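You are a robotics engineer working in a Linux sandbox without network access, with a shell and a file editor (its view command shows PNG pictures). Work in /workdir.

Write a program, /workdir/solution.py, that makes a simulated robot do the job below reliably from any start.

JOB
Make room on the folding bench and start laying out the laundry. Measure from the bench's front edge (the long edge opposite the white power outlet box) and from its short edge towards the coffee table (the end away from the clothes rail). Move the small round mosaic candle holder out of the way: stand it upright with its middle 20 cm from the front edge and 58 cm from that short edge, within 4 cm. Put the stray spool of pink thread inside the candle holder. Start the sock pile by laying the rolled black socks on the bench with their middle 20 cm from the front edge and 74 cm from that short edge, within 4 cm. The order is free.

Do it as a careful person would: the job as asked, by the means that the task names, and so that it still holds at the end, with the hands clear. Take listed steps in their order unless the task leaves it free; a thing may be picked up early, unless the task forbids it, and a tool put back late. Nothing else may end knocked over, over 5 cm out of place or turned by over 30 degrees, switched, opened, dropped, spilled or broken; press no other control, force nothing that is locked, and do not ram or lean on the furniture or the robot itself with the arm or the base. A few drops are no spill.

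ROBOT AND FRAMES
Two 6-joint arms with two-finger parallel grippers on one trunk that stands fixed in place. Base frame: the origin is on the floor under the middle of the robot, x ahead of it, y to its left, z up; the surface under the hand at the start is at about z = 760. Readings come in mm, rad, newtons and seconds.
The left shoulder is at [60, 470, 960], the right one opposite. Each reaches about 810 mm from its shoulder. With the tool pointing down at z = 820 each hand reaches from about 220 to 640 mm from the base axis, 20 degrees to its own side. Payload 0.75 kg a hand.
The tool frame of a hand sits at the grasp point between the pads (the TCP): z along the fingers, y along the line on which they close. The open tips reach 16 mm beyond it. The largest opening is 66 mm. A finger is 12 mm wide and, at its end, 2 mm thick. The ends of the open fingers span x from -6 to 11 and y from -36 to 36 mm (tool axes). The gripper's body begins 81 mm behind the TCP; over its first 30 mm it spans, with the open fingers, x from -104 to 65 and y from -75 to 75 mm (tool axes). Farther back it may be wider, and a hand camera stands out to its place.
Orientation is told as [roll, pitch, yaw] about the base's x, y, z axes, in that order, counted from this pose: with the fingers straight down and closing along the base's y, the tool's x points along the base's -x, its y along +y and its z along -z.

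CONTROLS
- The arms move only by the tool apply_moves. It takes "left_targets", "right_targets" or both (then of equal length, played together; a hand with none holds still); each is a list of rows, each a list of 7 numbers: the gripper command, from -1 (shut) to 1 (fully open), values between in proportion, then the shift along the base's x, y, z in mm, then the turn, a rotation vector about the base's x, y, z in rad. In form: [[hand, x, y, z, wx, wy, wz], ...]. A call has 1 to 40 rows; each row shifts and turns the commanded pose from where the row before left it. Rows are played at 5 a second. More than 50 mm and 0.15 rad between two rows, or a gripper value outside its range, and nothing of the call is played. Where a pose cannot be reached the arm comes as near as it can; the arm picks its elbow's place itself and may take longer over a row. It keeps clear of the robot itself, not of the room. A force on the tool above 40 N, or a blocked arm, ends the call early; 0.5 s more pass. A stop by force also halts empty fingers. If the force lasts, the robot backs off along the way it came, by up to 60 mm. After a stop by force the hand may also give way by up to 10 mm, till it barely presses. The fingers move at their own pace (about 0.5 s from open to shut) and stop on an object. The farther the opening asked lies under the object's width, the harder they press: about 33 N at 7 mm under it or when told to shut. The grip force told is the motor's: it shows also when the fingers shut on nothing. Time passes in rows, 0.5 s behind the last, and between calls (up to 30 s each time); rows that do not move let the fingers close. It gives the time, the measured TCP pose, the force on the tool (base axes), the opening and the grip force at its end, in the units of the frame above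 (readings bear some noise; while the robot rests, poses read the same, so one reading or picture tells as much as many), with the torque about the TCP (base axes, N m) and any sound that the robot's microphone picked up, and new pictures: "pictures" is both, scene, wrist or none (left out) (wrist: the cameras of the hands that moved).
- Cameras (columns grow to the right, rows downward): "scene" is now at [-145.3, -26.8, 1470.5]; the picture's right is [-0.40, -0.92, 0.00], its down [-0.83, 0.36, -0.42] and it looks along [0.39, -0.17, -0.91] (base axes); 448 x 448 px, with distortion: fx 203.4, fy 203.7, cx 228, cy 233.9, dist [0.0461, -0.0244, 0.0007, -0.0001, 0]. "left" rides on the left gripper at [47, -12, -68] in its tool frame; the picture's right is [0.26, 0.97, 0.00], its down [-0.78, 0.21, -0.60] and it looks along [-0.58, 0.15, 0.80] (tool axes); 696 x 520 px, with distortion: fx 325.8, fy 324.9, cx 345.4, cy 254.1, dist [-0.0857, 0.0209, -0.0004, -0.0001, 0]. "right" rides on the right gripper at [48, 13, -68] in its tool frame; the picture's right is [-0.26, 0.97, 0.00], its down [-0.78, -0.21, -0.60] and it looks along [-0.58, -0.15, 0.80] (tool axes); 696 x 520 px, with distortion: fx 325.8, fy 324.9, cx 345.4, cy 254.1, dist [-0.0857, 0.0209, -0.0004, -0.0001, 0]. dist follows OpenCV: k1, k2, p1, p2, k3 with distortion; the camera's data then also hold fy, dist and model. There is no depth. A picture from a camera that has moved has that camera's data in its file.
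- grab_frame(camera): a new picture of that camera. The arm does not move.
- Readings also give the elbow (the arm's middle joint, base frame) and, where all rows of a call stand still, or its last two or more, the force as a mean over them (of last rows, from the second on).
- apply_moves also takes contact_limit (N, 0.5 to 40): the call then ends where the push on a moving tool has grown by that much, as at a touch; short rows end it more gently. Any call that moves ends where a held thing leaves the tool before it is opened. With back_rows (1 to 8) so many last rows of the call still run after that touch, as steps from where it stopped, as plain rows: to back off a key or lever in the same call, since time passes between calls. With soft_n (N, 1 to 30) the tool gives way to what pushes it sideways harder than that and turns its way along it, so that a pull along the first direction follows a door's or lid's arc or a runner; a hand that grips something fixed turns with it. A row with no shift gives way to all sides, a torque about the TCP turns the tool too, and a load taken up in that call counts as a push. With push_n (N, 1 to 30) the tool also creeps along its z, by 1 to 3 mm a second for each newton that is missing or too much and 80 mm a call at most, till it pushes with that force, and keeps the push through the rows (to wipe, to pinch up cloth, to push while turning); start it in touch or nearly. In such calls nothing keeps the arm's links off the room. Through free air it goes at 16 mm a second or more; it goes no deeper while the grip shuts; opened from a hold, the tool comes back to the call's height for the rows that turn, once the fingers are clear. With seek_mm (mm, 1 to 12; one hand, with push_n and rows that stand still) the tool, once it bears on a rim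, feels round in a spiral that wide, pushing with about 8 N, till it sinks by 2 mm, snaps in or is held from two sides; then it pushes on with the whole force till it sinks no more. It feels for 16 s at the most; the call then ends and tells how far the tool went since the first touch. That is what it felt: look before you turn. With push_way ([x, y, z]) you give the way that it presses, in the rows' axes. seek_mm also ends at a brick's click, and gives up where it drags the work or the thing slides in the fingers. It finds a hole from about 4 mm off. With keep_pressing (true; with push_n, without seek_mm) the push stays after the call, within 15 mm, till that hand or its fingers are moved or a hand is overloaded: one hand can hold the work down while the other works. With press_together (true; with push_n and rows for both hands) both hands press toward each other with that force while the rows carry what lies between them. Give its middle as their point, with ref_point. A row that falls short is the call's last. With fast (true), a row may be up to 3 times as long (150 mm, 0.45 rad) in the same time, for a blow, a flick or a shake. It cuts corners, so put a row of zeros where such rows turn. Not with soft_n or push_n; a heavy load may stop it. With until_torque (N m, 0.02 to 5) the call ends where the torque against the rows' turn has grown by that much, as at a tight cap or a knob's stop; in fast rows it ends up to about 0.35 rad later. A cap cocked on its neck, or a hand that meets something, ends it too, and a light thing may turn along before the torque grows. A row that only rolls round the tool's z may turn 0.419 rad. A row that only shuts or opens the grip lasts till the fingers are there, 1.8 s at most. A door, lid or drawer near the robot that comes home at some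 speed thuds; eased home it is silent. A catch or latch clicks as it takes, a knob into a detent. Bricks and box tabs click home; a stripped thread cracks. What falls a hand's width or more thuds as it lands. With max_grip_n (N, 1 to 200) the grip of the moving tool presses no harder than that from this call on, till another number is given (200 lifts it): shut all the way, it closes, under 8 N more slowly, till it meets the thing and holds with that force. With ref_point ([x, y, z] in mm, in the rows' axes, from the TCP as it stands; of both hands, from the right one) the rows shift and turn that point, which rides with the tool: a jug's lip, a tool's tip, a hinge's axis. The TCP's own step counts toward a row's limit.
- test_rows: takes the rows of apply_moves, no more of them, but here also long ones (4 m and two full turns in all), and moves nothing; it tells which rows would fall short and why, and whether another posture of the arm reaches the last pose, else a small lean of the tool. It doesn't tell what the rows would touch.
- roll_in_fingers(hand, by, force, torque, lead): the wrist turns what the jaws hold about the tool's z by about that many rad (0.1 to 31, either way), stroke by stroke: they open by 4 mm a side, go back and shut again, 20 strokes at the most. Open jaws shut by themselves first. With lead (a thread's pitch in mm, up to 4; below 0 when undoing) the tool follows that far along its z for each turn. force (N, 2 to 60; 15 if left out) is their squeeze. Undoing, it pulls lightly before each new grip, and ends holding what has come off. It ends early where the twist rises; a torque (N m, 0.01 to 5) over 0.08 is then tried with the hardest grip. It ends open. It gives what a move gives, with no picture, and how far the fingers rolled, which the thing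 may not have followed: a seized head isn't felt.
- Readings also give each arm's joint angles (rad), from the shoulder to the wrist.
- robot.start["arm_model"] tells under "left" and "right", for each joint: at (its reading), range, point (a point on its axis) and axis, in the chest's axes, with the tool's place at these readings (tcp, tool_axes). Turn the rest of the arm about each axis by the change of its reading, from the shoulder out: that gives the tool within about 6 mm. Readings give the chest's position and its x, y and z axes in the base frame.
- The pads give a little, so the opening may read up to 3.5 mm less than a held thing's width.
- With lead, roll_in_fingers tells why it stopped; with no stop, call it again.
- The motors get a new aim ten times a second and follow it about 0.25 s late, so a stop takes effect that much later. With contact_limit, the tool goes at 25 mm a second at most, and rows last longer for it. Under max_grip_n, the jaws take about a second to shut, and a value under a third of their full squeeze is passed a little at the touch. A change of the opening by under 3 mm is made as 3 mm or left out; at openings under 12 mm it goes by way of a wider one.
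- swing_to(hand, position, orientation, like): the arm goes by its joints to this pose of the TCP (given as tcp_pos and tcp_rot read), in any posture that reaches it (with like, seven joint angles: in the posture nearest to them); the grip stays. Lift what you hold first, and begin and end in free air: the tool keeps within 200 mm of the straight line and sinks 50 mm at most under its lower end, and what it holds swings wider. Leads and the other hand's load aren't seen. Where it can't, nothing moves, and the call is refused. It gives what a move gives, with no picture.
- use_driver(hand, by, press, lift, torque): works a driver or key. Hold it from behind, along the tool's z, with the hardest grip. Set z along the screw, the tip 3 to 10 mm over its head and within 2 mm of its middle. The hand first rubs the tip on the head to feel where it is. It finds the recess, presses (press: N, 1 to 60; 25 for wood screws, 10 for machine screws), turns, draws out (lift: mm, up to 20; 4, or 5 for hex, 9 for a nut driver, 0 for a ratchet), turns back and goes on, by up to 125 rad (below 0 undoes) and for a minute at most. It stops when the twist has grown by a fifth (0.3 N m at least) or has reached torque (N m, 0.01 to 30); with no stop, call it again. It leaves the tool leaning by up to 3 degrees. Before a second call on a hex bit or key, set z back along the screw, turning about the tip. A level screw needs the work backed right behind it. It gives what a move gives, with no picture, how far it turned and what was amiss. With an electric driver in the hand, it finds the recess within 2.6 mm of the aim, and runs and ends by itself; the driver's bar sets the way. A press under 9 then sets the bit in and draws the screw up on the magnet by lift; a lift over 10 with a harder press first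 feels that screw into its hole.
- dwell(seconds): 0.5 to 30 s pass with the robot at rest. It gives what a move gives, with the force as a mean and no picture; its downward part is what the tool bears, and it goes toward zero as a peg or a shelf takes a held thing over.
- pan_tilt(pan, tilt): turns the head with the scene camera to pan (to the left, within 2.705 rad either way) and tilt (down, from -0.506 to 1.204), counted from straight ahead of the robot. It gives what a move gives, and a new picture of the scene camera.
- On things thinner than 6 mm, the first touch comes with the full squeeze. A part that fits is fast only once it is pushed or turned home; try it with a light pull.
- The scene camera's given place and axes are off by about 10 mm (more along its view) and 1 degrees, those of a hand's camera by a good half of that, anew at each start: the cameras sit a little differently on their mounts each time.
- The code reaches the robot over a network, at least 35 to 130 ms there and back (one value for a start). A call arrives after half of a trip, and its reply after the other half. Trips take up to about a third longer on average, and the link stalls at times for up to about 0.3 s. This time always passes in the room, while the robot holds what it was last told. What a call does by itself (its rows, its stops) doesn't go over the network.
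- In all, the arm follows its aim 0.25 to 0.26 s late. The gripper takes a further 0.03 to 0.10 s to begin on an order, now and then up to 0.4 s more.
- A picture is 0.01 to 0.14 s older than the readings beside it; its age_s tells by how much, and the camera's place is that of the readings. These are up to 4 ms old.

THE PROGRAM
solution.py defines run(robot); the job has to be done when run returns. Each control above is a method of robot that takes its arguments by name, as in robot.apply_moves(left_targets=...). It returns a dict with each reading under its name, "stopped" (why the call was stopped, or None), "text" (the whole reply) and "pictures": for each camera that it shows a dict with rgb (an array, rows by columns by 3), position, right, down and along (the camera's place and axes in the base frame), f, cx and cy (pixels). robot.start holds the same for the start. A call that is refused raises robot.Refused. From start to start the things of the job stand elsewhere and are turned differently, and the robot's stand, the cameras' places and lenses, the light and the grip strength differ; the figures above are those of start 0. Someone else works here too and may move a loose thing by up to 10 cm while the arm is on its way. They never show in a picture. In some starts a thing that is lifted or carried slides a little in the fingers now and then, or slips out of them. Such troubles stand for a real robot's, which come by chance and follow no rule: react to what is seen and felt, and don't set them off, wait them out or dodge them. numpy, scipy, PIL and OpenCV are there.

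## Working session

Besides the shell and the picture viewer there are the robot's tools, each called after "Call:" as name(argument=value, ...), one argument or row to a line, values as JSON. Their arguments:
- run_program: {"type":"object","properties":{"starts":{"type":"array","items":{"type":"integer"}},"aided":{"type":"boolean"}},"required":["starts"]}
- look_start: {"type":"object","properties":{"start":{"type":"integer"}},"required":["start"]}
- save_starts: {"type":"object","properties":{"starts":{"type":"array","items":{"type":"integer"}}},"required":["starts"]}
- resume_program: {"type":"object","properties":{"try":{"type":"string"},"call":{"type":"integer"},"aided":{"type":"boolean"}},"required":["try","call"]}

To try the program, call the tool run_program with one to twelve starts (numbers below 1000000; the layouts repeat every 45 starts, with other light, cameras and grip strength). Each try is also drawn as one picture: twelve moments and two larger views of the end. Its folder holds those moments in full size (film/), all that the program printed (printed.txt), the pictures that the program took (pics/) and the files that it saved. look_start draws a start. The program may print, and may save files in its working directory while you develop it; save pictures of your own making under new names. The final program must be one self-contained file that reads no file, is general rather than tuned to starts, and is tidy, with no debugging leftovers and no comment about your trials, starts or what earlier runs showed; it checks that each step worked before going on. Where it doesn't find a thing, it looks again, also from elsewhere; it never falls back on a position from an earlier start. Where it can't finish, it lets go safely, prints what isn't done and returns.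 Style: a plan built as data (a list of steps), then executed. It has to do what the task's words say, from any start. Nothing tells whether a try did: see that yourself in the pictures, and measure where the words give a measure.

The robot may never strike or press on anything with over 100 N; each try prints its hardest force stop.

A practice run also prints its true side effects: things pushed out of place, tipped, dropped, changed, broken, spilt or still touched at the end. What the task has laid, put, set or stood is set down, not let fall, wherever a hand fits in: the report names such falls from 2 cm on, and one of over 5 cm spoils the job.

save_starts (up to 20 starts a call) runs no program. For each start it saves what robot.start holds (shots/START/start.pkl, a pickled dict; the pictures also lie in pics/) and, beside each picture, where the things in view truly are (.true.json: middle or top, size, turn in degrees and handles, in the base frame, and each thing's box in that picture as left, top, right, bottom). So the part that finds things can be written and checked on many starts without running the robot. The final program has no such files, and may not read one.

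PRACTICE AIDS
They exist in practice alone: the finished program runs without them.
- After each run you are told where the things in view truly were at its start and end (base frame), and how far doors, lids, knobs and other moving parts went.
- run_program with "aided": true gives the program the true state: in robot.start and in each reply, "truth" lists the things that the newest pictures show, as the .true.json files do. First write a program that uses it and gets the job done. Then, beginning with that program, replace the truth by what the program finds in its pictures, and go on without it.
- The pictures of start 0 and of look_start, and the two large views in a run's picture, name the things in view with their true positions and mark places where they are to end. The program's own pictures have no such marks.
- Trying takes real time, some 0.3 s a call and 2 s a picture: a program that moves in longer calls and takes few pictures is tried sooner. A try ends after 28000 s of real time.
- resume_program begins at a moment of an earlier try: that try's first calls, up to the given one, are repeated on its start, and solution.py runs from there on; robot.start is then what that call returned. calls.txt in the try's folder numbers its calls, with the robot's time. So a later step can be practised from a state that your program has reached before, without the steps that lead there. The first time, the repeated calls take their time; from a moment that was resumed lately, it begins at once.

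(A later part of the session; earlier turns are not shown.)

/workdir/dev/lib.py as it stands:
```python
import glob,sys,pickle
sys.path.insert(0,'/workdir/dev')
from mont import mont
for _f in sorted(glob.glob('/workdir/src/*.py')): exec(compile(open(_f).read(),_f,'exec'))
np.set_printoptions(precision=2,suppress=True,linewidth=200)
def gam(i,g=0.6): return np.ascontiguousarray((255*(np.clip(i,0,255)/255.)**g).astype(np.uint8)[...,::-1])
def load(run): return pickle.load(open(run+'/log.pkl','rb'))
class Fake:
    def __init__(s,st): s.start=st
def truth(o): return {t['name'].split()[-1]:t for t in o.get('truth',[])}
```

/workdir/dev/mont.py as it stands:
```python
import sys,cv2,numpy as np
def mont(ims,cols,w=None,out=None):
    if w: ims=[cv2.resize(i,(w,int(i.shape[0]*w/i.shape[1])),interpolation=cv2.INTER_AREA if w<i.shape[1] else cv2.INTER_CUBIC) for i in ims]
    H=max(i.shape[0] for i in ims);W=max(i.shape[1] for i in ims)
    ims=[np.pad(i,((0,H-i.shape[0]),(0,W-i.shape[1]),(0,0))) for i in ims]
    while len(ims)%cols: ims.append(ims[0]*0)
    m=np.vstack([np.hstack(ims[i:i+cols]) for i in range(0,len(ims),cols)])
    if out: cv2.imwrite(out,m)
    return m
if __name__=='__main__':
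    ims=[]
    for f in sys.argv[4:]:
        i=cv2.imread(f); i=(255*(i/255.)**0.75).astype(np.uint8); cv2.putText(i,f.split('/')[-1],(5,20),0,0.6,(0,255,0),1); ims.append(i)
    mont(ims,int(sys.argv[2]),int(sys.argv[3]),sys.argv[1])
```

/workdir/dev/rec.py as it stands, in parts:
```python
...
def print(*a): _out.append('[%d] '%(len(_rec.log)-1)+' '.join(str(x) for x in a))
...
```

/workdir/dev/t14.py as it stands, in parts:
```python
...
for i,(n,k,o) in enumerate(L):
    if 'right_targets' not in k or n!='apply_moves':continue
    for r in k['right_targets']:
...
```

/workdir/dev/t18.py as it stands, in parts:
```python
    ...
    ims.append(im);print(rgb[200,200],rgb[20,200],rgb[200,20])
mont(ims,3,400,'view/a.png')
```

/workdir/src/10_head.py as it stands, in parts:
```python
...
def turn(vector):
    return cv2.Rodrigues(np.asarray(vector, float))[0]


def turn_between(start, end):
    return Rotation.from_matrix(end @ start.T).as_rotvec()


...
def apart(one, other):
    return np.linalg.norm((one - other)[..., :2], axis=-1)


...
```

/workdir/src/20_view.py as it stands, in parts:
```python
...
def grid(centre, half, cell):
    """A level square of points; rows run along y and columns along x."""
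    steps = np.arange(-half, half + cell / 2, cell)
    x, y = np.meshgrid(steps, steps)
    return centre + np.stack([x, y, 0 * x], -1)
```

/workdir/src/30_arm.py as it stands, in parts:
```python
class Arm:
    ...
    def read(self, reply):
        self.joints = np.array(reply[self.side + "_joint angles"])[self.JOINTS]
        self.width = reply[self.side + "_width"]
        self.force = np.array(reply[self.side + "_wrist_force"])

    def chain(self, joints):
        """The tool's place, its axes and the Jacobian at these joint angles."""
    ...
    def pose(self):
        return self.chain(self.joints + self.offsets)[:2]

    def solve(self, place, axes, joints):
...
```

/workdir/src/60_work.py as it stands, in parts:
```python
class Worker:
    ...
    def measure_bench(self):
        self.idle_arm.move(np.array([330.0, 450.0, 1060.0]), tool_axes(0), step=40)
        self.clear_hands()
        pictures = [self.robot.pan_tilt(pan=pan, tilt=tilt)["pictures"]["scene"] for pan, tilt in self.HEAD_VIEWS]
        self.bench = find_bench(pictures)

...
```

```bash
cd /workdir && for s in 0 2 12; do echo == $s; sed 's/np.float64//g; s/array//g' runs/008_start$s/out.txt | grep -E "SNAP|TROUB|easiest" | cut -c1-190; done
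```

```text
== 0
[7] easiest ((0.0), (0.0)) 2.1879312324020262e-07
[9] easiest ((22.670282708744264), (0.15)) 0.4453676085852823
[11] easiest ((92.66747013453276), (0.6)) 1.5283585355621851
[13] easiest ((0.7363400834945033), 1, 0.92) 18.48433115679157
[19] SNAP at grip w 16.4 tcp [599.  25. 839.] ([575.0, 27.0, 794.0], 1) ([486.0, -204.0, 781.0], 0) ([304.0, -130.0, 781.0], None)
[20] easiest ((-1.0),) 1.200803071783634
[22] SNAP lifted w 3.1 tcp [598.  22. 839.] ([578.0, 30.0, 796.0], 6) ([486.0, -204.0, 781.0], 0) ([304.0, -130.0, 781.0], None)
[25] SNAP carried w 3.5 tcp [ 335. -281.  853.] ([309.0, -273.0, 809.0], 2) ([486.0, -204.0, 781.0], 0) ([304.0, -130.0, 781.0], None)
[28] SNAP down w 3.5 tcp [ 341. -280.  838.] ([312.0, -271.0, 796.0], 7) ([486.0, -204.0, 781.0], 0) ([304.0, -130.0, 781.0], None)
[31] SNAP open w 13.3 tcp [ 339. -280.  834.] ([308.0, -270.0, 794.0], 0) ([486.0, -204.0, 781.0], 0) ([304.0, -130.0, 781.0], None)
[32] easiest ((0.0), (0.0)) 0.0022016644010198
[34] easiest ((0.0), (0.0)) 0.002180712365746643
[36] easiest ((30.406505326300877), (0.0)) 0.31818522042703007
[38] easiest ((0.0), (0.0)) 0.16320943108269356
[40] easiest ((0.0),) 0.012492779672940268
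[46] SNAP at grip w 47.9 tcp [ 501. -212.  814.] ([308.0, -270.0, 794.0], 0) ([486.0, -204.0, 781.0], 0) ([304.0, -130.0, 781.0], None)
[47] easiest ((0.0),) 0.008529027797065073
[49] SNAP lifted w 26.6 tcp [ 501. -210.  837.] ([308.0, -270.0, 794.0], 0) ([485.0, -202.0, 805.0], 1) ([304.0, -130.0, 781.0], None)
[52] SNAP carried w 26.6 tcp [ 402. -248.  845.] ([308.0, -270.0, 794.0], 0) ([387.0, -240.0, 813.0], 1) ([304.0, -130.0, 781.0], None)
[58] SNAP over w 26.6 tcp [ 325. -276.  890.] ([308.0, -270.0, 794.0], 0) ([310.0, -269.0, 857.0], 0) ([304.0, -130.0, 781.0], None)
[62] SNAP in w 26.6 tcp [ 323. -277.  842.] ([308.0, -270.0, 794.0], 0) ([309.0, -270.0, 810.0], 1) ([304.0, -130.0, 781.0], None)
[64] SNAP open w 29.7 tcp [ 323. -277.  842.] ([309.0, -271.0, 795.0], 1) ([310.0, -274.0, 787.0], 1) ([304.0, -130.0, 781.0], None)
[67] SNAP out w 66.1 tcp [ 324. -277.  899.] ([310.0, -275.0, 794.0], 0) ([311.0, -277.0, 786.0], 0) ([304.0, -130.0, 781.0], None)
[67] easiest ((0.0), (0.0)) 0.0024997648670081023
[69] easiest ((0.0), (0.0)) 0.002499738789945917
[71] easiest (0, 0) 0.5342678323218631
[77] SNAP at grip w 66.1 tcp [ 316. -142.  786.] ([310.0, -275.0, 794.0], 0) ([311.0, -277.0, 786.0], 0) ([306.0, -132.0, 781.0], None)
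[79] SNAP shut w 16.4 tcp [ 316. -141.  785.] ([310.0, -275.0, 794.0], 0) ([311.0, -277.0, 786.0], 0) ([305.0, -135.0, 781.0], None)
[79] easiest ((-1.0),) 0.6603095837144659
[81] SNAP lifted w 16.4 tcp [ 315. -143.  811.] ([310.0, -275.0, 794.0], 0) ([311.0, -277.0, 786.0], 0) ([304.0, -136.0, 808.0], None)
[84] SNAP carried w 16.4 tcp [ 424. -160.  811.] ([310.0, -275.0, 794.0], 0) ([311.0, -277.0, 786.0], 0) ([410.0, -154.0, 808.0], None)
[89] SNAP down w 16.4 tcp [ 426. -160.  784.] ([310.0, -275.0, 794.0], 0) ([311.0, -277.0, 786.0], 0) ([412.0, -154.0, 782.0], None)
[91] easiest ((0.0), (0.0)) 0.0024985087188410973
== 2
[7] easiest ((0.0), (0.0)) 1.874240454224466e-07
[9] easiest ((0.0), (0.0)) 0.0700356946602734
[11] easiest ((0.0), (0.0)) 0.00014331096261877788
[13] easiest ((2.5617354902886476), -1, 0.63) 0.17349863507639754
[19] SNAP at grip w 16.8 tcp [271. -55. 827.] ([296.0, -70.0, 795.0], 2) ([460.0, -236.0, 781.0], 0) ([269.0, -166.0, 781.0], None)
[20] easiest ((-0.75),) 0.9787230335830199
[22] SNAP lifted w 3.0 tcp [269. -56. 847.] ([296.0, -71.0, 818.0], 5) ([460.0, -236.0, 781.0], 0) ([269.0, -166.0, 781.0], None)
[25] SNAP carried w 3.0 tcp [ 274. -292.  863.] ([285.0, -314.0, 831.0], 2) ([460.0, -236.0, 781.0], 0) ([269.0, -166.0, 781.0], None)
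[30] SNAP down w 3.0 tcp [ 277. -293.  826.] ([285.0, -316.0, 795.0], 2) ([460.0, -236.0, 781.0], 0) ([269.0, -166.0, 781.0], None)
[33] SNAP open w 12.0 tcp [ 277. -293.  828.] ([287.0, -317.0, 795.0], 3) ([460.0, -236.0, 781.0], 0) ([269.0, -166.0, 781.0], None)
[34] easiest ((0.0), (0.0)) 0.00015619055307877666
[36] easiest ((0.0), (0.0)) 0.00021404841429545804
[38] easiest ((0.0), (0.0)) 0.00021740733447433503
[40] easiest ((0.0), (0.0)) 0.0002444131089836982
[42] easiest ((0.0),) 0.0002431877912900486
[48] SNAP at grip w 47.8 tcp [ 453. -234.  814.] ([285.0, -316.0, 794.0], 0) ([460.0, -236.0, 781.0], 0) ([269.0, -166.0, 781.0], None)
[49] easiest ((0.0),) 0.00232275859228899
[51] SNAP lifted w 26.5 tcp [ 452. -233.  836.] ([285.0, -316.0, 794.0], 0) ([460.0, -236.0, 805.0], 0) ([269.0, -166.0, 781.0], None)
[54] SNAP carried w 26.5 tcp [ 357. -278.  844.] ([285.0, -316.0, 794.0], 0) ([364.0, -280.0, 813.0], 0) ([269.0, -166.0, 781.0], None)
[60] SNAP over w 26.5 tcp [ 278. -313.  887.] ([285.0, -316.0, 794.0], 0) ([285.0, -315.0, 855.0], 0) ([269.0, -166.0, 781.0], None)
[64] SNAP in w 26.5 tcp [ 281. -314.  844.] ([285.0, -316.0, 794.0], 0) ([288.0, -316.0, 812.0], 1) ([269.0, -166.0, 781.0], None)
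[66] SNAP open w 31.8 tcp [ 281. -314.  843.] ([285.0, -316.0, 794.0], 0) ([288.0, -315.0, 787.0], 0) ([269.0, -166.0, 781.0], None)
[69] SNAP out w 66.0 tcp [ 280. -314.  897.] ([285.0, -316.0, 794.0], 0) ([288.0, -315.0, 786.0], 0) ([269.0, -166.0, 781.0], None)
[69] easiest ((0.0), (0.0)) 0.00027461143167264854
[71] easiest ((0.0), (0.0)) 0.00027512417490014907
[73] easiest (0, 0) 0.515772160911357
[79] SNAP at grip w 66.0 tcp [ 258. -168.  786.] ([285.0, -316.0, 794.0], 0) ([288.0, -315.0, 786.0], 0) ([272.0, -166.0, 781.0], None)
[81] SNAP shut w 15.2 tcp [ 257. -168.  785.] ([285.0, -316.0, 794.0], 0) ([288.0, -315.0, 786.0], 0) ([269.0, -170.0, 781.0], None)
[81] easiest ((-1.0),) 0.6009975434989676
[83] SNAP lifted w 15.0 tcp [ 256. -169.  813.] ([285.0, -316.0, 794.0], 0) ([288.0, -315.0, 786.0], 0) ([268.0, -170.0, 807.0], None)
[86] SNAP carried w 15.0 tcp [ 391. -201.  814.] ([285.0, -316.0, 794.0], 0) ([288.0, -315.0, 786.0], 0) ([401.0, -204.0, 809.0], None)
[91] SNAP down w 15.2 tcp [ 390. -203.  785.] ([285.0, -316.0, 794.0], 0) ([288.0, -315.0, 786.0], 0) ([400.0, -206.0, 781.0], None)
[93] easiest ((92.66747013453276), (0.6)) 2.736788279219077
== 12
[7] easiest ((0.0), (0.0)) 1.4672346857390078e-07
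[9] easiest ((30.406505326300877), (0.0)) 0.30406756028533405
[11] easiest ((0.0), (0.0)) 9.477539627874303e-05
[13] easiest ((2.3465039657025817), -1, 0.63) 0.15358463780704168
[19] SNAP at grip w 16.4 tcp [374. -81. 826.] ([385.0, -102.0, 795.0], 4) ([548.0, -180.0, 781.0], 0) ([304.0, -130.0, 781.0], None)
[20] easiest ((0.0),) 0.48258658898404744
[22] SNAP lifted w 3.5 tcp [373. -81. 843.] ([382.0, -101.0, 811.0], 5) ([548.0, -180.0, 781.0], 0) ([304.0, -130.0, 781.0], None)
[25] SNAP carried w 3.1 tcp [ 302. -266.  864.] ([309.0, -283.0, 827.0], 1) ([548.0, -180.0, 781.0], 0) ([304.0, -130.0, 781.0], None)
[28] SNAP down w 3.1 tcp [ 299. -261.  831.] ([305.0, -278.0, 795.0], 3) ([548.0, -180.0, 781.0], 0) ([304.0, -130.0, 781.0], None)
[31] SNAP open w 12.2 tcp [ 298. -261.  832.] ([304.0, -279.0, 795.0], 1) ([548.0, -180.0, 781.0], 0) ([304.0, -130.0, 781.0], None)
[32] easiest ((0.0), (0.0)) 0.00031199029003606694
[34] easiest ((0.0), (0.0)) 0.0003167058383206122
[36] easiest ((46.40043744144348), (0.3)) 0.7643283372358212
[38] easiest ((27.840262464866086), (0.3)) 0.5787158435368033
[40] easiest ((0.2),) 2.1487446771348067
[46] SNAP at grip w 47.6 tcp [ 548. -175.  813.] ([304.0, -280.0, 794.0], 0) ([548.0, -180.0, 781.0], 0) ([304.0, -130.0, 781.0], None)
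[47] easiest ((0.0),) 0.004493499055823786
[49] SNAP lifted w 26.6 tcp [ 545. -177.  829.] ([304.0, -280.0, 794.0], 0) ([544.0, -183.0, 798.0], 1) ([304.0, -130.0, 781.0], None)
[52] SNAP carried w 26.6 tcp [ 382. -245.  848.] ([304.0, -280.0, 794.0], 0) ([382.0, -247.0, 815.0], 0) ([304.0, -130.0, 781.0], None)
[58] SNAP over w 26.6 tcp [ 305. -279.  887.] ([304.0, -280.0, 794.0], 0) ([304.0, -282.0, 854.0], 0) ([304.0, -130.0, 781.0], None)
[62] SNAP in w 26.6 tcp [ 305. -278.  843.] ([304.0, -280.0, 794.0], 0) ([304.0, -281.0, 810.0], 1) ([304.0, -130.0, 781.0], None)
[64] SNAP open w 29.4 tcp [ 306. -278.  843.] ([303.0, -281.0, 794.0], 0) ([301.0, -282.0, 787.0], 0) ([304.0, -130.0, 781.0], None)
[67] SNAP out w 30.1 tcp [ 307. -276.  897.] ([300.0, -282.0, 848.0], 10) ([297.0, -284.0, 841.0], 10) ([304.0, -130.0, 781.0], None)
[67] easiest ((0.0), (0.0)) 0.00035350294713521363
[69] easiest ((22.670282708744264), (0.15)) 0.4007488648637627
[71] easiest ((114.03065987005141), (0.44999999999999996)) 1.5906621812740624
[73] easiest ((0.0), (0.0)) 0.0003547192480998614
[75] easiest ((46.40043744144348), (0.3)) 0.8782632933498551
[77] easiest ((46.40043744144348), (0.3)) 0.8579340167156447
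[79] easiest ((0.0), (0.0)) 0.0003548099745692287
[81] easiest ((0.0), (0.0)) 0.0003546115132743346
[83] easiest ((0.0), (0.0)) 0.00035456613620007027
[85] easiest ((154.44578355755462), (0.6)) 2.2204262392538667
[87] TROUBLE the rolled socks cannot be found
[88] easiest ((0.0), (0.0)) 0.000354717537991241
[90] easiest ((0.0), (0.0)) 0.00035600250742837765
[92] easiest (0, 0) 0.5938364944775172
[98] SNAP at grip w 66.1 tcp [ 304. -131.  784.] ([491.0, -117.0, 797.0], 78) ([488.0, -116.0, 784.0], 102) ([307.0, -132.0, 781.0], None)
[100] SNAP shut w 18.5 tcp [ 303. -131.  782.] ([491.0, -117.0, 797.0], 78) ([488.0, -116.0, 784.0], 102) ([305.0, -134.0, 782.0], None)
[100] easiest ((-1.0),) 0.7102776015577446
[102] SNAP lifted w 18.5 tcp [ 302. -132.  808.] ([491.0, -117.0, 797.0], 78) ([488.0, -116.0, 784.0], 102) ([304.0, -136.0, 807.0], None)
[105] SNAP carried w 18.5 tcp [ 426. -164.  809.] ([491.0, -117.0, 797.0], 78) ([488.0, -116.0, 784.0], 102) ([425.0, -173.0, 807.0], None)
[110] SNAP down w 18.5 tcp [ 428. -165.  782.] ([491.0, -117.0, 797.0], 78) ([488.0, -116.0, 784.0], 102) ([427.0, -173.0, 781.0], None)
[112] easiest ((125.85443303589292), (0.75)) 3.743091344468505
```

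```bash
cd /workdir && sed 's/np.float64//g; s/array//g' runs/008_start0/out.txt | cut -c1-180 | sed -n 12,36p; cat dev/t14.py; cat > dev/t23.py <<'EOF'
from lib import *
D=[]
for run in sorted(glob.glob('runs/008_*')):
    L=load(run);a=Arm(Fake(L[0][2]),'right');p,R=a.pose();q=a.joints.copy();rowsD=[]
    for i,(n,k,o) in enumerate(L):
        if n!='apply_moves' or 'right_targets' not in k: continue
        was=a.joints;Q=[q]
        for r in k['right_targets']:
            p=p+r[1:4];R=turn(r[4:])@R;q=a.solve(p,R,q);Q.append(q)
        a.read(o)
        J=a.chain(a.joints);w=J[0]-200*J[1][:,2]
        tau=np.array([np.cross(J[2][3:,j],w-J[0])+J[2][:3,j] for j in range(3)])@a.force/1000
        rowsD.append(np.r_[i,(q-a.joints)*1000,(a.joints-was)*1000,(Q[-2]-Q[-3])*1000,apart(w,a.shoulder),apart(J[0],a.shoulder),tau,a.width,a.joints])
    D.append(np.array(rowsD))
pickle.dump(D,open('dev/lag.pkl','wb'))
import matplotlib;matplotlib.use('Agg');import matplotlib.pyplot as plt
f,ax=plt.subplots(4,4,figsize=(16,12))
for s,d in enumerate(D):
    for r,j in enumerate((1,2)):
        m=abs(d[:,7+j])>8
        ax[r,s].scatter(d[m,19],d[m,1+j],c=d[m,13+j],cmap='jet',vmin=-100,vmax=100);ax[r,s].grid()
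        ax[r+2,s].scatter(d[:,21+j],d[:,1+j],c=d[:,19],cmap='jet');ax[r+2,s].grid()
plt.tight_layout();plt.savefig('view/a.png',dpi=85)
EOF
python3 dev/t23.py
```

```text
[11] seen ('thread spool', ([ 494., -218.,  803.]), ([  8., -14.])) ('candle holder', ([586.,  -6., 828.]), ([ 24., -21.]))
[11] easiest ((92.66747013453276), (0.6)) 1.5283585355621851
[12]    move [517. -67. 910.] [-0.8 -2.4 -2.7] [-0.  0.  0.] q [0.72 0.58 1.36 0.05 0.64 0.06] F [2.4 3.2 6. ] w 66.1
[13] note candle holder 1 [(4.2), (4.8)] [-0.   -0.02 -0.25 -3.26 -2.13 -4.25] [582.42   3.47 828.52] [583.05   4.   828.  ]
[13] seen ('candle holder', ([583.,   4., 828.]), ([ 21., -11.]))
[13] easiest ((0.7363400834945033), 1, 0.92) 18.48433115679157
[14]    move [557. -15. 866.] [ 0.9 -1.5 -3.3] [-0.01  0.04  0.02] q [ 0.73  0.78  1.28  0.19  0.23 -1.63] F [-16.3 -12.8   4.5] w 39.9
[15] note candle holder 1 [(5.0), (5.1)] [ 0.    0.07 -0.26 -3.17 -2.13 -4.33] [580.69   2.83 828.2 ] [580.81   3.12 828.  ]
[15] seen ('candle holder', ([581.,   3., 828.]), ([ 19., -12.]))
[16]    move [571.  -1. 849.] [-0.5 -1.4 -1.6] [-0. -0. -0.] q [ 0.74  0.87  1.19  0.    0.21 -1.44] F [-15.3 -16.1   5.5] w 17.1
[17] note candle holder 1 [(5.2), (5.6)] [ 0.    0.02 -0.09 -3.32 -2.38 -4.29] [581.67   2.14 827.82] [581.56   1.85 828.  ]
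[17] seen ('candle holder', ([582.,   2., 828.]), ([ 20., -13.]))
[18]    move [597.  20. 824.] [ 2.4  4.8 15.3] [ 0.02 -0.02  0.  ] q [ 0.74  1.04  0.89  0.04  0.31 -1.48] F [-21.7 -18.   10.4] w 16.4
[19] SNAP at grip w 16.4 tcp [599.  25. 839.] ([575.0, 27.0, 794.0], 1) ([486.0, -204.0, 781.0], 0) ([304.0, -130.0, 781.0], None)
[20] easiest ((-1.0),) 1.200803071783634
[20] route [ 334.99 -265.67  828.  ] 28.0
[21]    move [596.  20. 851.] [  1.3   2.2 -12.7] [-0.    0.01  0.  ] q [ 0.74  1.03  0.9   0.05  0.33 -1.48] F [22.8 21.1 -9.2] w 3.1
[22] SNAP lifted w 3.1 tcp [598.  22. 839.] ([578.0, 30.0, 796.0], 6) ([486.0, -204.0, 781.0], 0) ([304.0, -130.0, 781.0], None)
[23]    move [ 359. -267.  851.] [ 2.6  2.3 28.7] [-0.03 -0.04 -0.  ] q [ 0.96  0.11  2.32 -1.11  0.81  0.56] F [ 9.3 10.5 -9. ] w 3.5
[24]    move [ 336. -280.  851.] [-0.8 -0.7  2. ] [ 0. -0.  0.] q [ 0.99  0.13  2.41 -1.13  0.79  0.72] F [2.  2.6 5.1] w 3.5
[25] SNAP carried w 3.5 tcp [ 335. -281.  853.] ([309.0, -273.0, 809.0], 2) ([486.0, -204.0, 781.0], 0) ([304.0, -130.0, 781.0], None)
[26]    move [ 336. -280.  833.] [1.4 1.2 5.1] [ 0.   -0.02  0.01] q [ 0.99  0.18  2.42 -1.21  0.77  0.83] F [ 0.  -0.9 15.2] w 3.5
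[27]    move [ 336. -280.  826.] [ 5.   0.1 11.5] [ 0.01 -0.03  0.  ] q [ 0.98  0.19  2.42 -1.24  0.77  0.86] F [-4.9 -8.4 32.4] w 3.5
[28] SNAP down w 3.5 tcp [ 341. -280.  838.] ([312.0, -271.0, 796.0], 7) ([486.0, -204.0, 781.0], 0) ([304.0, -130.0, 781.0], None)
[29]    move [ 341. -280.  838.] [-0.2 -0.1 -0. ] [-0.    0.   -0.01] q [ 0.98  0.2   2.41 -1.24  0.77  0.86] F [-0.7 -5.8 12.9] w 3.5
from lib import *
np.set_printoptions(precision=0,formatter={'float':lambda x:'%4.0f'%x})
run=sys.argv[1];lo,hi=map(int,sys.argv[2:4])
L=load(run);s=L[0][2];a=Arm(Fake(s),'right');p,R=a.pose();q=a.joints
for i,(n,k,o) in enumerate(L):
    if 'right_targets' not in k or n!='apply_moves':continue
    for r in k['right_targets']:
        p=p+r[1:4];R=turn(r[4:])@R
    was=a.joints;a.read(o);q0=q;q=a.solve(p,R,a.joints)
    _,Rm,Jm=a.chain(a.joints);tau=(Jm[:3]+np.cross(Jm[3:].T,-200*Rm[:,2]).T).T@a.force/1000
    if lo<=i<=hi:print(i,len(k['right_targets']),'dc',1000*(q-q0),'dq',1000*(a.joints-was),'lag',1000*(q-a.joints),'tau',10*tau[:3])Traceback (most recent call last):
  File "/workdir/dev/t23.py", line 16, in <module>
    import matplotlib;matplotlib.use('Agg');import matplotlib.pyplot as plt
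    ^^^^^^^^^^^^^^^^^
ModuleNotFoundError: No module named 'matplotlib'
```

```bash
cd /workdir && python3 - <<'EOF'
s=open('dev/t23.py').read()
s=s[:s.index('import matplotlib')]
s+='''ims=[]
for r,j in enumerate((1,2)):
    for d in D:
        m=abs(d[:,7+j])>8
        ims.append(scat(d[m,19],d[m,1+j],d[m,13+j]/200+.5,(150,600),(-50,50)))
for r,j in enumerate((1,2)):
    for d in D: ims.append(scat(d[:,21+j],d[:,1+j],(d[:,19]-150)/450,(-6,6),(-50,50)))
mont(ims,4,None,'view/a.png')
'''
open('dev/t23.py','w').write(s)
open('dev/lib.py','a').write('''
def scat(x,y,c,xr,yr,W=340,H=260):
    im=np.full((H,W,3),255,np.uint8);X=lambda v:int((v-xr[0])/(xr[1]-xr[0])*W);Y=lambda v:int(H-(v-yr[0])/(yr[1]-yr[0])*H)
    for v in np.linspace(*yr,11): cv2.line(im,(0,Y(v)),(W,Y(v)),(210,210,210));cv2.putText(im,'%g'%v,(0,Y(v)),0,.35,(0,0,0))
    for v in np.linspace(*xr,7): cv2.line(im,(X(v),0),(X(v),H),(210,210,210));cv2.putText(im,'%g'%v,(X(v),H-3),0,.35,(0,0,0))
    for a,b,k in zip(x,y,cv2.applyColorMap((np.clip(c,0,1)*255).astype(np.uint8),cv2.COLORMAP_JET).reshape(-1,3)): cv2.circle(im,(X(a),Y(b)),3,k.tolist(),-1)
    cv2.rectangle(im,(0,0),(W-1,H-1),0);return im
''')
EOF
python3 dev/t23.py
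```

```text
(no output)
```

View /workdir/view/a.png

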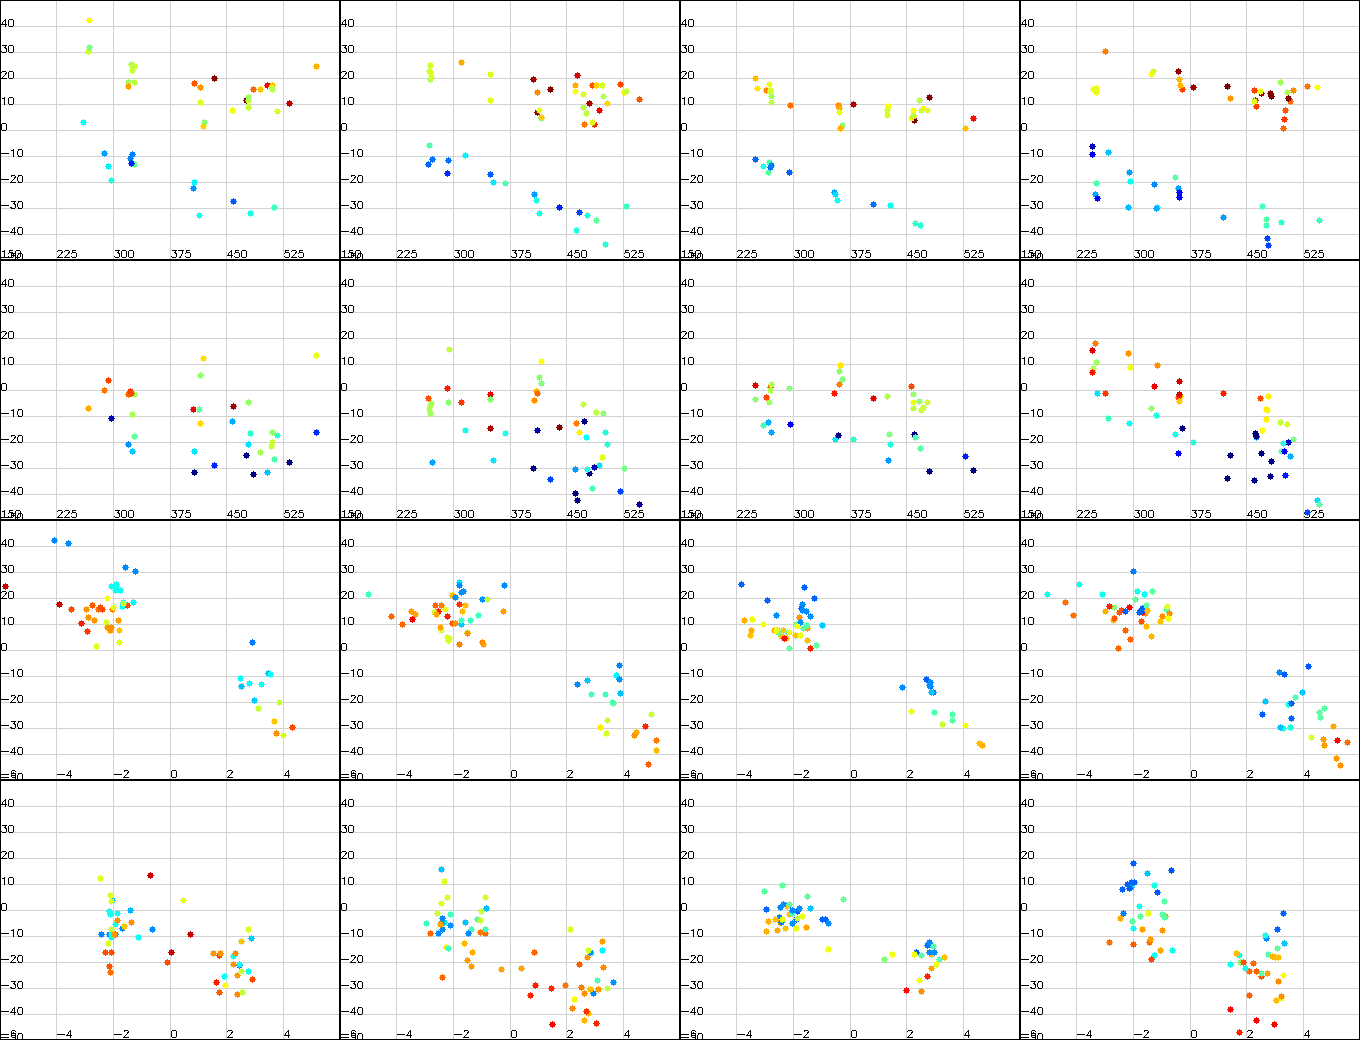

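```bash
cd /workdir && cat > dev/t24.py <<'EOF'
from lib import *
for run in sorted(glob.glob('runs/008_*')):
    L=load(run);a=Arm(Fake(L[0][2]),'right');E=[]
    for i,(n,k,o) in enumerate(L):
        if n!='apply_moves': continue
        a.read(o);p,R=a.pose();Rr=Rotation.from_euler('xyz',o['right_tcp_rot']).as_matrix()@np.diag([-1,1,-1])
        E.append(np.r_[p-o['right_tcp_pos'],1000*turn_between(Rr,R)])
    print(run,np.mean(E,0),np.std(E,0))
D=pickle.load(open('dev/lag.pkl','rb'))
np.set_printoptions(formatter={'float':lambda x:'%4.0f'%x})
for r in D[3][:44]: print(int(r[0]),'lag',r[1:7],'dq',r[7:13],'r',r[19:21],'tau',r[21:24]*10,'w',int(r[24]),'q',r[25:]*100)
EOF
python3 dev/t24.py
```

```text
runs/008_start0 [ 0.01 -0.03 -0.11 -0.13  0.16  0.16] [0.36 0.3  0.33 0.86 1.06 0.94]
runs/008_start12 [ 0.05 -0.01 -0.11 -0.02  0.15  0.15] [0.29 0.33 0.33 0.92 0.95 0.93]
runs/008_start2 [-0.03 -0.11  0.08  0.09 -0.07 -0.24] [0.3  0.26 0.28 0.81 1.01 1.17]
runs/008_start9 [-0.09 -0.11  0.09  0.06  0.07  0.2 ] [0.29 0.23 0.3  0.9  1.12 1.08]
2 lag [   6  -20    9   -7   -7    1] dq [ 166 -120  128    3   -9 -331] r [ 296  294] tau [  -2   27  -20] w 66 q [  61  -21  174    0  162   11]
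8 lag [   5   16  -20   -8   -0    0] dq [ 265  363   90   -3 -459 -112] r [ 380  380] tau [  -5  -27   18] w 66 q [  88   15  183    0  116    0]
10 lag [  -1   14  -24   -6   13    1] dq [ -30  254 -509   -2  264    3] r [ 470  468] tau [   4  -16   27] w 66 q [  85   41  132    0  143    0]
12 lag [  -6   15   -3   -4   -4   -1] dq [ -24   35  122   72 -155   35] r [ 468  466] tau [   3  -30  -25] w 66 q [  82   44  144    7  127    4]
14 lag [   2   11  -26   -5    9    0] dq [-257  227 -134  541  216 -562] r [ 509  474] tau [   9  -17   25] w 40 q [  57   67  131   61  149  -52]
16 lag [   4   14  -13   -3    4   -4] dq [  42   14   41    5  -58   -7] r [ 504  472] tau [  -5  -25  -20] w 17 q [  61   68  135   62  143  -53]
18 lag [   4   18  -13   -6    1   -9] dq [  39   25   75   35 -106  -29] r [ 495  469] tau [  -3  -44  -28] w 16 q [  65   71  142   65  132  -56]
20 lag [   4   13  -13   -9    1   -4] dq [   0    5    0    3    0   -5] r [ 495  469] tau [   2  -41  -14] w 2 q [  65   71  142   66  132  -56]
21 lag [   3  -35  -24  -10    7    1] dq [   0  -32  -21  -10   56   43] r [ 497  468] tau [   1   55   21] w 2 q [  65   68  140   65  138  -52]
23 lag [  -0  -29  -15   -9   14   -0] dq [-185  -71  144    8   64 -204] r [ 471  423] tau [   6   50  -11] w 2 q [  46   61  154   65  144  -73]
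24 lag [   4  -21    1  -13  -13   -2] dq [-154 -370  631  -47 -151 -250] r [ 328  270] tau [   1   35  -18] w 2 q [  31   24  218   61  129  -98]
26 lag [  10   21   -7   -5  -13    1] dq [  -4   59   28    2  -77  -42] r [ 324  265] tau [  -1  -16  -20] w 2 q [  30   30  220   61  122 -102]
27 lag [  14   22  -22   -1  -10   -4] dq [   6   33   -7    4  -21   -5] r [ 327  267] tau [  -5  -18   20] w 2 q [  31   33  220   61  119 -102]
28 lag [  13   25  -21    0  -16   -7] dq [   0    6   -1    1   -2   -2] r [ 327  267] tau [  -9  -39   14] w 2 q [  31   34  220   61  119 -102]
29 lag [  13   33  -17   -2  -23  -14] dq [   0    1   -2    4    0    2] r [ 327  268] tau [ -11  -68  -12] w 2 q [  31   34  219   62  119 -102]
31 lag [  13   21  -17   -5  -12   -2] dq [   0    0    0    0    0    4] r [ 327  268] tau [  -7  -31   17] w 2 q [  31   34  219   62  119 -102]
32 lag [  13   21  -15   -8  -14   -5] dq [   0    0   -2    3    2    3] r [ 328  269] tau [  -7  -50   -6] w 11 q [  31   34  219   62  119 -102]
34 lag [   3  -18  -17   -9   -4   -2] dq [ -77  -49 -131  -85  187   42] r [ 356  282] tau [   7   37   28] w 12 q [  23   29  206   54  138  -97]
35 lag [   7   -9  -11  -11    2    7] dq [ 386 -548   81 -499 -123 1026] r [ 267  267] tau [  -3   32   27] w 66 q [  62  -26  214    4  126    5]
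37 lag [   5   30   -1   -3  -13    8] dq [   5   79  144    7 -216    7] r [ 263  262] tau [  -4  -20  -23] w 66 q [  62  -18  229    4  104    6]
39 lag [  -1   11  -17   -7   -4    8] dq [ -58  572 -879    7 -138    0] r [ 462  547] tau [  -2  -27   16] w 66 q [  57   39  141    5   90    6]
41 lag [   5   12  -20   -8   -5    8] dq [   5  201 -149   -2  -58    9] r [ 505  591] tau [  -3  -27   19] w 66 q [  57   60  126    5   85    7]
43 lag [   5   15  -19  -12    5    8] dq [   0  121   42    0 -314   -2] r [ 512  624] tau [  -6  -24  -14] w 60 q [  57   72  130    5   53    7]
45 lag [   4   17  -47   -9   23    8] dq [   2  103 -103   -2    2   -1] r [ 530  642] tau [  -5  -28   18] w 48 q [  57   82  120    5   53    6]
47 lag [   2   16  -42   -9   23   15] dq [   2   71  -92    0   18    3] r [ 544  656] tau [   1  -21   24] w 48 q [  58   89  110    5   55    7]
49 lag [   2   14  -38  -11   23   13] dq [   0    2   -4    2    0    2] r [ 544  657] tau [   4  -17   14] w 26 q [  58   89  110    5   55    7]
50 lag [   2  -35  -44  -10   25   10] dq [   0  -21  -19    0   59    0] r [ 546  655] tau [  -1   52   30] w 26 q [  58   87  108    5   61    7]
52 lag [   4  -34   -1  -18   -9   17] dq [-166 -419  705  848   19 -1430] r [ 420  510] tau [   7   43  -15] w 26 q [  41   45  179   90   63 -136]
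53 lag [   7  -30   10    4  -25   -6] dq [-162 -201  374  -26  311 -726] r [ 332  355] tau [   5   36  -13] w 26 q [  25   25  216   87   94 -209]
55 lag [  20  -30  -10   -9  -23   17] dq [   3 -129  -42  -91  104  149] r [ 331  354] tau [  -2   33   27] w 26 q [  25   12  212   78  104 -194]
56 lag [   7  -30   14   -6  -24   -1] dq [ -66 -113  134  -16   18  -58] r [ 293  312] tau [   4   32  -15] w 26 q [  18    1  225   76  106 -200]
58 lag [   9  -25   18    0  -39    0] dq [ -23 -126  150    2   -5  -38] r [ 251  271] tau [   2   26  -20] w 26 q [  16  -12  240   77  106 -203]
59 lag [  15   16    8    2  -36   -3] dq [  -5   31   30   23  -49  -39] r [ 248  268] tau [   2  -16  -21] w 26 q [  16   -9  243   79  101 -207]
61 lag [  11   16   11   11  -39  -18] dq [  14   65    9   30  -49  -52] r [ 251  271] tau [  -7  -17  -20] w 26 q [  17   -2  244   82   96 -212]
62 lag [  11   14   11   17  -40  -12] dq [  -5   72   19   47  -61  -89] r [ 251  270] tau [   1  -18  -21] w 26 q [  17    5  246   87   90 -221]
63 lag [  11   15   10   15  -38  -10] dq [   0   21    5   19  -19  -28] r [ 251  271] tau [  -2  -18  -22] w 26 q [  17    7  247   88   88 -224]
65 lag [  11   15    8   10  -34  -10] dq [   0    0    2    5   -4    0] r [ 251  271] tau [  -5  -23  -24] w 31 q [  17    7  247   89   88 -224]
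67 lag [  13  -20   -7    4  -25   -0] dq [  -2  -23   -7  -26   25   30] r [ 251  270] tau [   2   36   31] w 33 q [  16    5  246   86   90 -221]
68 lag [   7  -26   -2    5  -19   -8] dq [   4 -150  -59 -101  139  185] r [ 252  272] tau [  -1   36   33] w 66 q [  17  -10  240   76  104 -203]
70 lag [   5   16  -15  -10    1    6] dq [ 787  160 -601 -728  266 2089] r [ 365  360] tau [  -4   -8   31] w 66 q [  96    6  180    4  131    6]
72 lag [   2   13  -28   -4   16    7] dq [-159  397 -562   12  151    2] r [ 483  481] tau [   3  -10   31] w 66 q [  80   46  124    5  146    6]
74 lag [   4  -37   -7   -9   -0    4] dq [  -2  -20   73    4 -331    8] r [ 476  529] tau [   4   47  -17] w 66 q [  79   44  131    5  113    7]
76 lag [   4  -26    3   -5    6   -1] dq [  11 -398  473   -6  181   -7] r [ 361  364] tau [   1   46   -9] w 66 q [  80    4  178    4  131    7]
78 lag [   8   17   -2  -10   -4    8] dq [ 132   82  137   13 -202   -1] r [ 362  362] tau [  -5  -15  -18] w 66 q [  94   12  192    6  110    6]
```

```bash
cd /workdir && cat > dev/t25.py <<'EOF'
from lib import *
D=pickle.load(open('dev/lag.pkl','rb'))
a=Arm(Fake(load('runs/008_start0')[0][2]),'right')
np.set_printoptions(formatter={'float':lambda x:'%5.1f'%x})
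d=D[3]
for r in d[:48]:
    q=r[25:];p,R,J=a.chain(q)
    rest=r[1:7]-np.r_[-r[21:24]*[7,7,3.5],0,0,0]
    print(int(r[0]),J@rest/[1000,1000,1000,1,1,1],'z',R[:,2],'rest',rest)
EOF
python3 dev/t25.py
```

```text
2 [  0.8   0.5  -0.2  -2.0  -9.1   3.6] z [ -0.0   0.0  -1.0] rest [  4.5  -1.1   1.6  -6.9  -6.9   0.6]
8 [  3.5   3.0   4.6   7.7 -16.4   4.9] z [ -0.0   0.0  -1.0] rest [  2.0  -2.2 -13.9  -8.4  -0.3   0.4]
10 [  1.2   0.4   3.0  -5.0  -4.0   1.8] z [ -0.0  -0.0  -1.0] rest [  1.3   3.0 -14.8  -6.4  12.9   0.5]
12 [  5.2   1.4   6.2  13.3 -17.8  -1.9] z [ -0.1   0.0  -1.0] rest [ -4.4  -6.2 -12.0  -4.1  -3.6  -1.4]
14 [ -0.1   3.5   4.3   3.1 -10.4  15.1] z [ -0.5   0.4  -0.8] rest [  8.3  -1.1 -16.7  -5.5   9.0   0.0]
16 [  4.6   2.6   5.7  12.1 -18.9   6.4] z [ -0.5   0.3  -0.8] rest [ -0.2  -2.9 -20.2  -3.1   3.7  -4.1]
18 [  6.4   4.6   9.9  21.1 -32.9  12.2] z [ -0.5   0.3  -0.8] rest [  1.4 -12.4 -22.5  -6.1   1.3  -8.7]
20 [  4.3   4.4   9.9  15.4 -31.1  13.5] z [ -0.5   0.3  -0.8] rest [  5.1 -15.4 -17.5  -9.1   1.3  -3.7]
21 [  1.6   1.5   1.5  -1.2  -9.5  11.8] z [ -0.5   0.3  -0.8] rest [  3.6   3.4 -16.2 -10.0   7.2   0.6]
23 [  1.3   1.4   1.6  -1.1  -3.0  16.7] z [ -0.6   0.4  -0.7] rest [  4.5   5.9 -19.1  -8.7  14.2  -0.4]
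24 [  2.4  -0.6  -2.7  -8.4 -17.0  10.7] z [ -0.6   0.4  -0.7] rest [  4.7   3.3  -5.0 -12.7 -13.2  -2.1]
26 [  4.4   2.3  -2.9  -4.8 -15.5   7.4] z [ -0.6   0.4  -0.7] rest [  8.8  10.3 -14.1  -4.9 -12.6   1.4]
27 [  4.4   3.4  -2.1   1.3 -16.2  10.3] z [ -0.6   0.4  -0.7] rest [ 10.1   9.5 -15.4  -0.9  -9.8  -3.6]
28 [  7.5   3.5   0.1   6.3 -34.1   6.8] z [ -0.6   0.4  -0.7] rest [  7.0  -2.0 -16.0   0.1 -15.6  -6.9]
29 [ 12.8   4.0   2.6  13.3 -61.9   9.0] z [ -0.6   0.4  -0.7] rest [  4.8 -14.5 -21.7  -1.8 -23.4 -14.2]
31 [  4.7   2.1  -0.6  -0.5 -24.4   9.8] z [ -0.6   0.4  -0.7] rest [  7.8  -0.5 -11.4  -5.3 -12.3  -2.3]
32 [  8.9   2.9   2.8   5.1 -46.7  13.8] z [ -0.6   0.4  -0.7] rest [  7.8 -13.9 -17.6  -8.3 -14.3  -5.3]
34 [  1.2   0.6  -2.2  -5.5  -5.8  13.5] z [ -0.6   0.4  -0.7] rest [  7.2   7.7  -7.5  -8.7  -4.1  -2.2]
35 [  0.6  -0.4  -3.2 -16.4   5.4   1.7] z [ -0.0   0.0  -1.0] rest [  5.1  13.4  -1.6 -10.8   1.9   6.7]
37 [  4.4   3.0  -1.8   1.3  -7.2  -4.6] z [ -0.0   0.0  -1.0] rest [  1.7  16.2  -9.6  -3.2 -13.5   7.5]
39 [  4.3  -0.2   8.7   9.2 -21.4  -8.3] z [  0.3   0.3  -0.9] rest [ -2.4  -7.7 -11.1  -7.3  -4.5   8.0]
41 [  3.8   2.9   9.5  10.2 -23.3  -2.5] z [  0.3   0.3  -0.9] rest [  2.7  -6.7 -13.7  -7.7  -5.0   7.9]
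43 [  5.6   3.1   9.7   5.5 -21.1   0.4] z [  0.5   0.3  -0.8] rest [  1.2  -1.9 -24.0 -12.4   5.0   7.7]
45 [  7.5   4.2  15.0   8.3 -19.1  -1.4] z [  0.5   0.3  -0.8] rest [  0.2  -3.1 -40.9  -9.1  23.3   7.8]
47 [  4.5   3.7   9.5   5.3  -7.8  -5.2] z [  0.5   0.3  -0.8] rest [  2.2   1.6 -34.2  -9.3  22.8  14.7]
49 [  3.5   4.6   8.6   1.9  -7.9  -0.4] z [  0.5   0.3  -0.8] rest [  4.5   2.6 -33.4 -11.3  22.8  12.7]
50 [  4.5   2.2   9.1   0.6  -7.9  -2.5] z [  0.4   0.3  -0.8] rest [  0.6   1.8 -33.6 -10.3  24.6   9.6]
52 [  1.0   2.9   2.6  -7.6 -11.8   1.7] z [  0.2   0.6  -0.8] rest [  9.4  -3.6  -6.3 -18.0  -9.0  16.9]
53 [  1.1   2.1  -0.8  -6.5 -22.0   0.6] z [ -0.1   0.6  -0.8] rest [ 10.8  -5.1   5.1   3.6 -24.6  -6.3]
55 [  0.8   3.7   0.3 -13.4 -17.5  -1.6] z [ -0.1   0.6  -0.8] rest [ 18.7  -7.0  -0.5  -9.5 -23.1  17.0]
56 [ -0.1   0.4  -1.8 -12.3 -19.1   1.7] z [ -0.1   0.6  -0.8] rest [  9.9  -7.3   8.6  -6.5 -24.2  -0.7]
58 [  2.1   0.4  -3.0 -13.3 -26.1  -9.9] z [ -0.1   0.6  -0.8] rest [ 11.0  -6.7  10.7   0.4 -38.8   0.4]
59 [  3.6   2.0  -3.3 -12.3 -23.6  -1.8] z [ -0.1   0.6  -0.8] rest [ 15.9   4.5   0.8   2.5 -35.6  -2.6]
61 [  4.9   0.3  -3.6  -8.2 -30.8  -6.5] z [ -0.1   0.6  -0.8] rest [  6.1   4.2   3.8  10.8 -38.6 -17.7]
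62 [  4.8   1.6  -2.9  -8.9 -29.6 -10.5] z [ -0.1   0.6  -0.8] rest [ 11.4   1.9   3.3  17.3 -39.6 -12.3]
63 [  4.9   1.0  -2.9 -10.4 -27.4 -11.5] z [ -0.1   0.6  -0.8] rest [  9.8   2.3   2.1  15.4 -37.6  -9.8]
65 [  5.6   0.4  -1.6 -10.3 -31.0  -8.0] z [ -0.1   0.6  -0.8] rest [  7.5  -1.4  -0.5  10.4 -33.6  -9.8]
67 [  0.7   1.5  -3.4 -11.4 -10.8  -1.1] z [ -0.1   0.6  -0.8] rest [ 13.7   4.6   3.3   4.4 -25.5  -0.3]
68 [ -0.6   0.6  -2.7  -3.6 -10.4  -0.7] z [ -0.1   0.6  -0.8] rest [  6.2  -1.1  10.1   4.5 -19.5  -7.6]
70 [  1.4   0.2  -2.4 -11.6  -3.8  -0.3] z [ -0.0   0.0  -1.0] rest [  2.6   9.9  -4.2 -10.1   1.4   5.8]
72 [ -0.4   1.5   2.0  -6.7   0.9  -1.3] z [ -0.0   0.0  -1.0] rest [  4.4   6.1 -16.6  -4.1  15.6   6.9]
74 [  1.0   3.5   6.4   6.4 -17.3   4.1] z [  0.2   0.2  -1.0] rest [  6.4  -3.5 -13.2  -9.1  -0.1   4.1]
76 [ -1.5  -0.2  -2.4 -12.2   5.7   7.6] z [ -0.0   0.0  -1.0] rest [  5.0   6.4   0.0  -4.6   6.4  -1.2]
78 [  2.2   2.5  -0.2  -0.7 -11.0   1.3] z [ -0.0   0.0  -1.0] rest [  4.4   6.5  -8.5 -10.2  -4.4   7.6]
80 [  3.1  -0.1   5.1  -3.5  -4.1  -1.0] z [  0.1   0.1  -1.0] rest [ -1.6   4.6 -24.3  -5.6  18.2   1.2]
82 [ -0.7   0.4   4.3  -0.5  -5.7   5.2] z [  0.0   0.1  -1.0] rest [  3.5  -4.2  -7.9  -5.1   9.4  -0.4]
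84 [  0.6  -1.1  -4.3 -15.5   6.7   5.9] z [ -0.0   0.0  -1.0] rest [  1.9  14.0   2.7  -9.3  -2.2  -1.4]
86 [  2.6   1.6   1.8  -8.2   0.5   0.4] z [ -0.0   0.0  -1.0] rest [  3.9  11.1 -22.6  -7.4  15.3   6.0]
```

```bash
cd /workdir && cat > dev/pp.py <<'EOF'
from lib import *
ims=[]
for arg in sys.argv[2:]:
    run,ids=arg.split(':');L=load(glob.glob(f'runs/{run}')[0])
    for i in map(int,ids.split(',')):
        for c,p in L[i][2]['pictures'].items():
            im=gam(p['rgb'],.65);cv2.putText(im,run[-2:]+':'+str(i),(5,510),0,1.3,(0,255,0),3);ims.append(im)
w=int(sys.argv[1]);mont(ims,min(len(ims),1600//w),w,'view/a.png')
EOF
grep -h "seen" runs/008_start0/out.txt runs/008_start2/out.txt | sed 's/array//g' | cut -c1-200; python3 dev/pp.py 400 008_start9:48,51,57,60 008_start2:48,51,57,60,69,79,86,95
```

```text
[9] seen ('thread spool', ([ 485., -236.,  803.]), ([ -1., -32.])) ('rolled socks', ([ 295., -138.,  783.]), ([-9., -8.]))
[11] seen ('thread spool', ([ 494., -218.,  803.]), ([  8., -14.])) ('candle holder', ([586.,  -6., 828.]), ([ 24., -21.]))
[13] seen ('candle holder', ([583.,   4., 828.]), ([ 21., -11.]))
[15] seen ('candle holder', ([581.,   3., 828.]), ([ 19., -12.]))
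[17] seen ('candle holder', ([582.,   2., 828.]), ([ 20., -13.]))
[34] seen ('thread spool', ([ 497., -218.,  803.]), ([ 11., -14.])) ('candle holder', ([ 318., -280.,  828.]), ([ 10., -10.]))
[36] seen ('thread spool', ([ 498., -218.,  803.]), ([ 12., -14.])) ('candle holder', ([ 319., -280.,  828.]), ([ 11., -10.]))
[38] seen ('thread spool', ([ 499., -217.,  803.]), ([ 13., -13.]))
[40] seen ('thread spool', ([ 500., -216.,  803.]), ([ 14., -12.]))
[42] seen ('thread spool', ([ 498., -215.,  803.]), ([ 12., -11.]))
[44] seen ('thread spool', ([ 498., -215.,  803.]), ([ 12., -11.]))
[55] seen ('candle holder', ([ 320., -279.,  828.]), ([12., -9.]))
[69] seen ('rolled socks', ([ 317., -143.,  783.]), ([ 13., -13.]))
[71] seen ('rolled socks', ([ 317., -143.,  783.]), ([ 13., -13.]))
[73] seen ('rolled socks', ([ 320., -143.,  783.]), ([ 16., -13.]))
[75] seen ('rolled socks', ([ 319., -143.,  783.]), ([ 15., -13.]))
[93] seen ('candle holder', ([ 322., -284.,  828.]), ([12., -9.]))
[9] seen ('rolled socks', ([ 271., -160.,  783.]), ([2., 6.]))
[11] seen ('candle holder', ([297., -57., 828.]), ([ 2., 14.])) ('thread spool', ([ 452., -222.,  803.]), ([-8., 14.]))
[13] seen ('candle holder', ([284., -69., 828.]), ([-11.,   2.]))
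[15] seen ('candle holder', ([286., -71., 828.]), ([-9., -0.]))
[17] seen ('candle holder', ([286., -70., 828.]), ([-9.,  1.]))
[36] seen ('candle holder', ([ 276., -317.,  828.]), ([-9., -1.])) ('thread spool', ([ 452., -237.,  803.]), ([-8., -1.])) ('rolled socks', ([ 258., -174.,  783.]), ([-11.,  -8.]))
[38] seen ('candle holder', ([ 277., -316.,  828.]), ([-8., -0.])) ('thread spool', ([ 451., -236.,  803.]), ([-9., -0.]))
[40] seen ('thread spool', ([ 451., -236.,  803.]), ([-9.,  0.]))
[42] seen ('thread spool', ([ 451., -236.,  803.]), ([-9.,  0.]))
[44] seen ('thread spool', ([ 450., -235.,  803.]), ([-10.,   1.]))
[46] seen ('thread spool', ([ 449., -235.,  803.]), ([-11.,   1.]))
[57] seen ('candle holder', ([ 276., -316.,  828.]), ([-9.,  0.])) ('rolled socks', ([ 259., -175.,  783.]), ([-10.,  -9.]))
[71] seen ('candle holder', ([457., 155., 828.]), ([172., 471.])) ('rolled socks', ([ 258., -170.,  783.]), ([-11.,  -4.]))
[73] seen ('rolled socks', ([ 257., -169.,  783.]), ([-12.,  -3.]))
[75] seen ('rolled socks', ([ 260., -169.,  783.]), ([-9., -3.]))
[77] seen ('rolled socks', ([ 260., -169.,  783.]), ([-9., -3.]))
[95] seen
```

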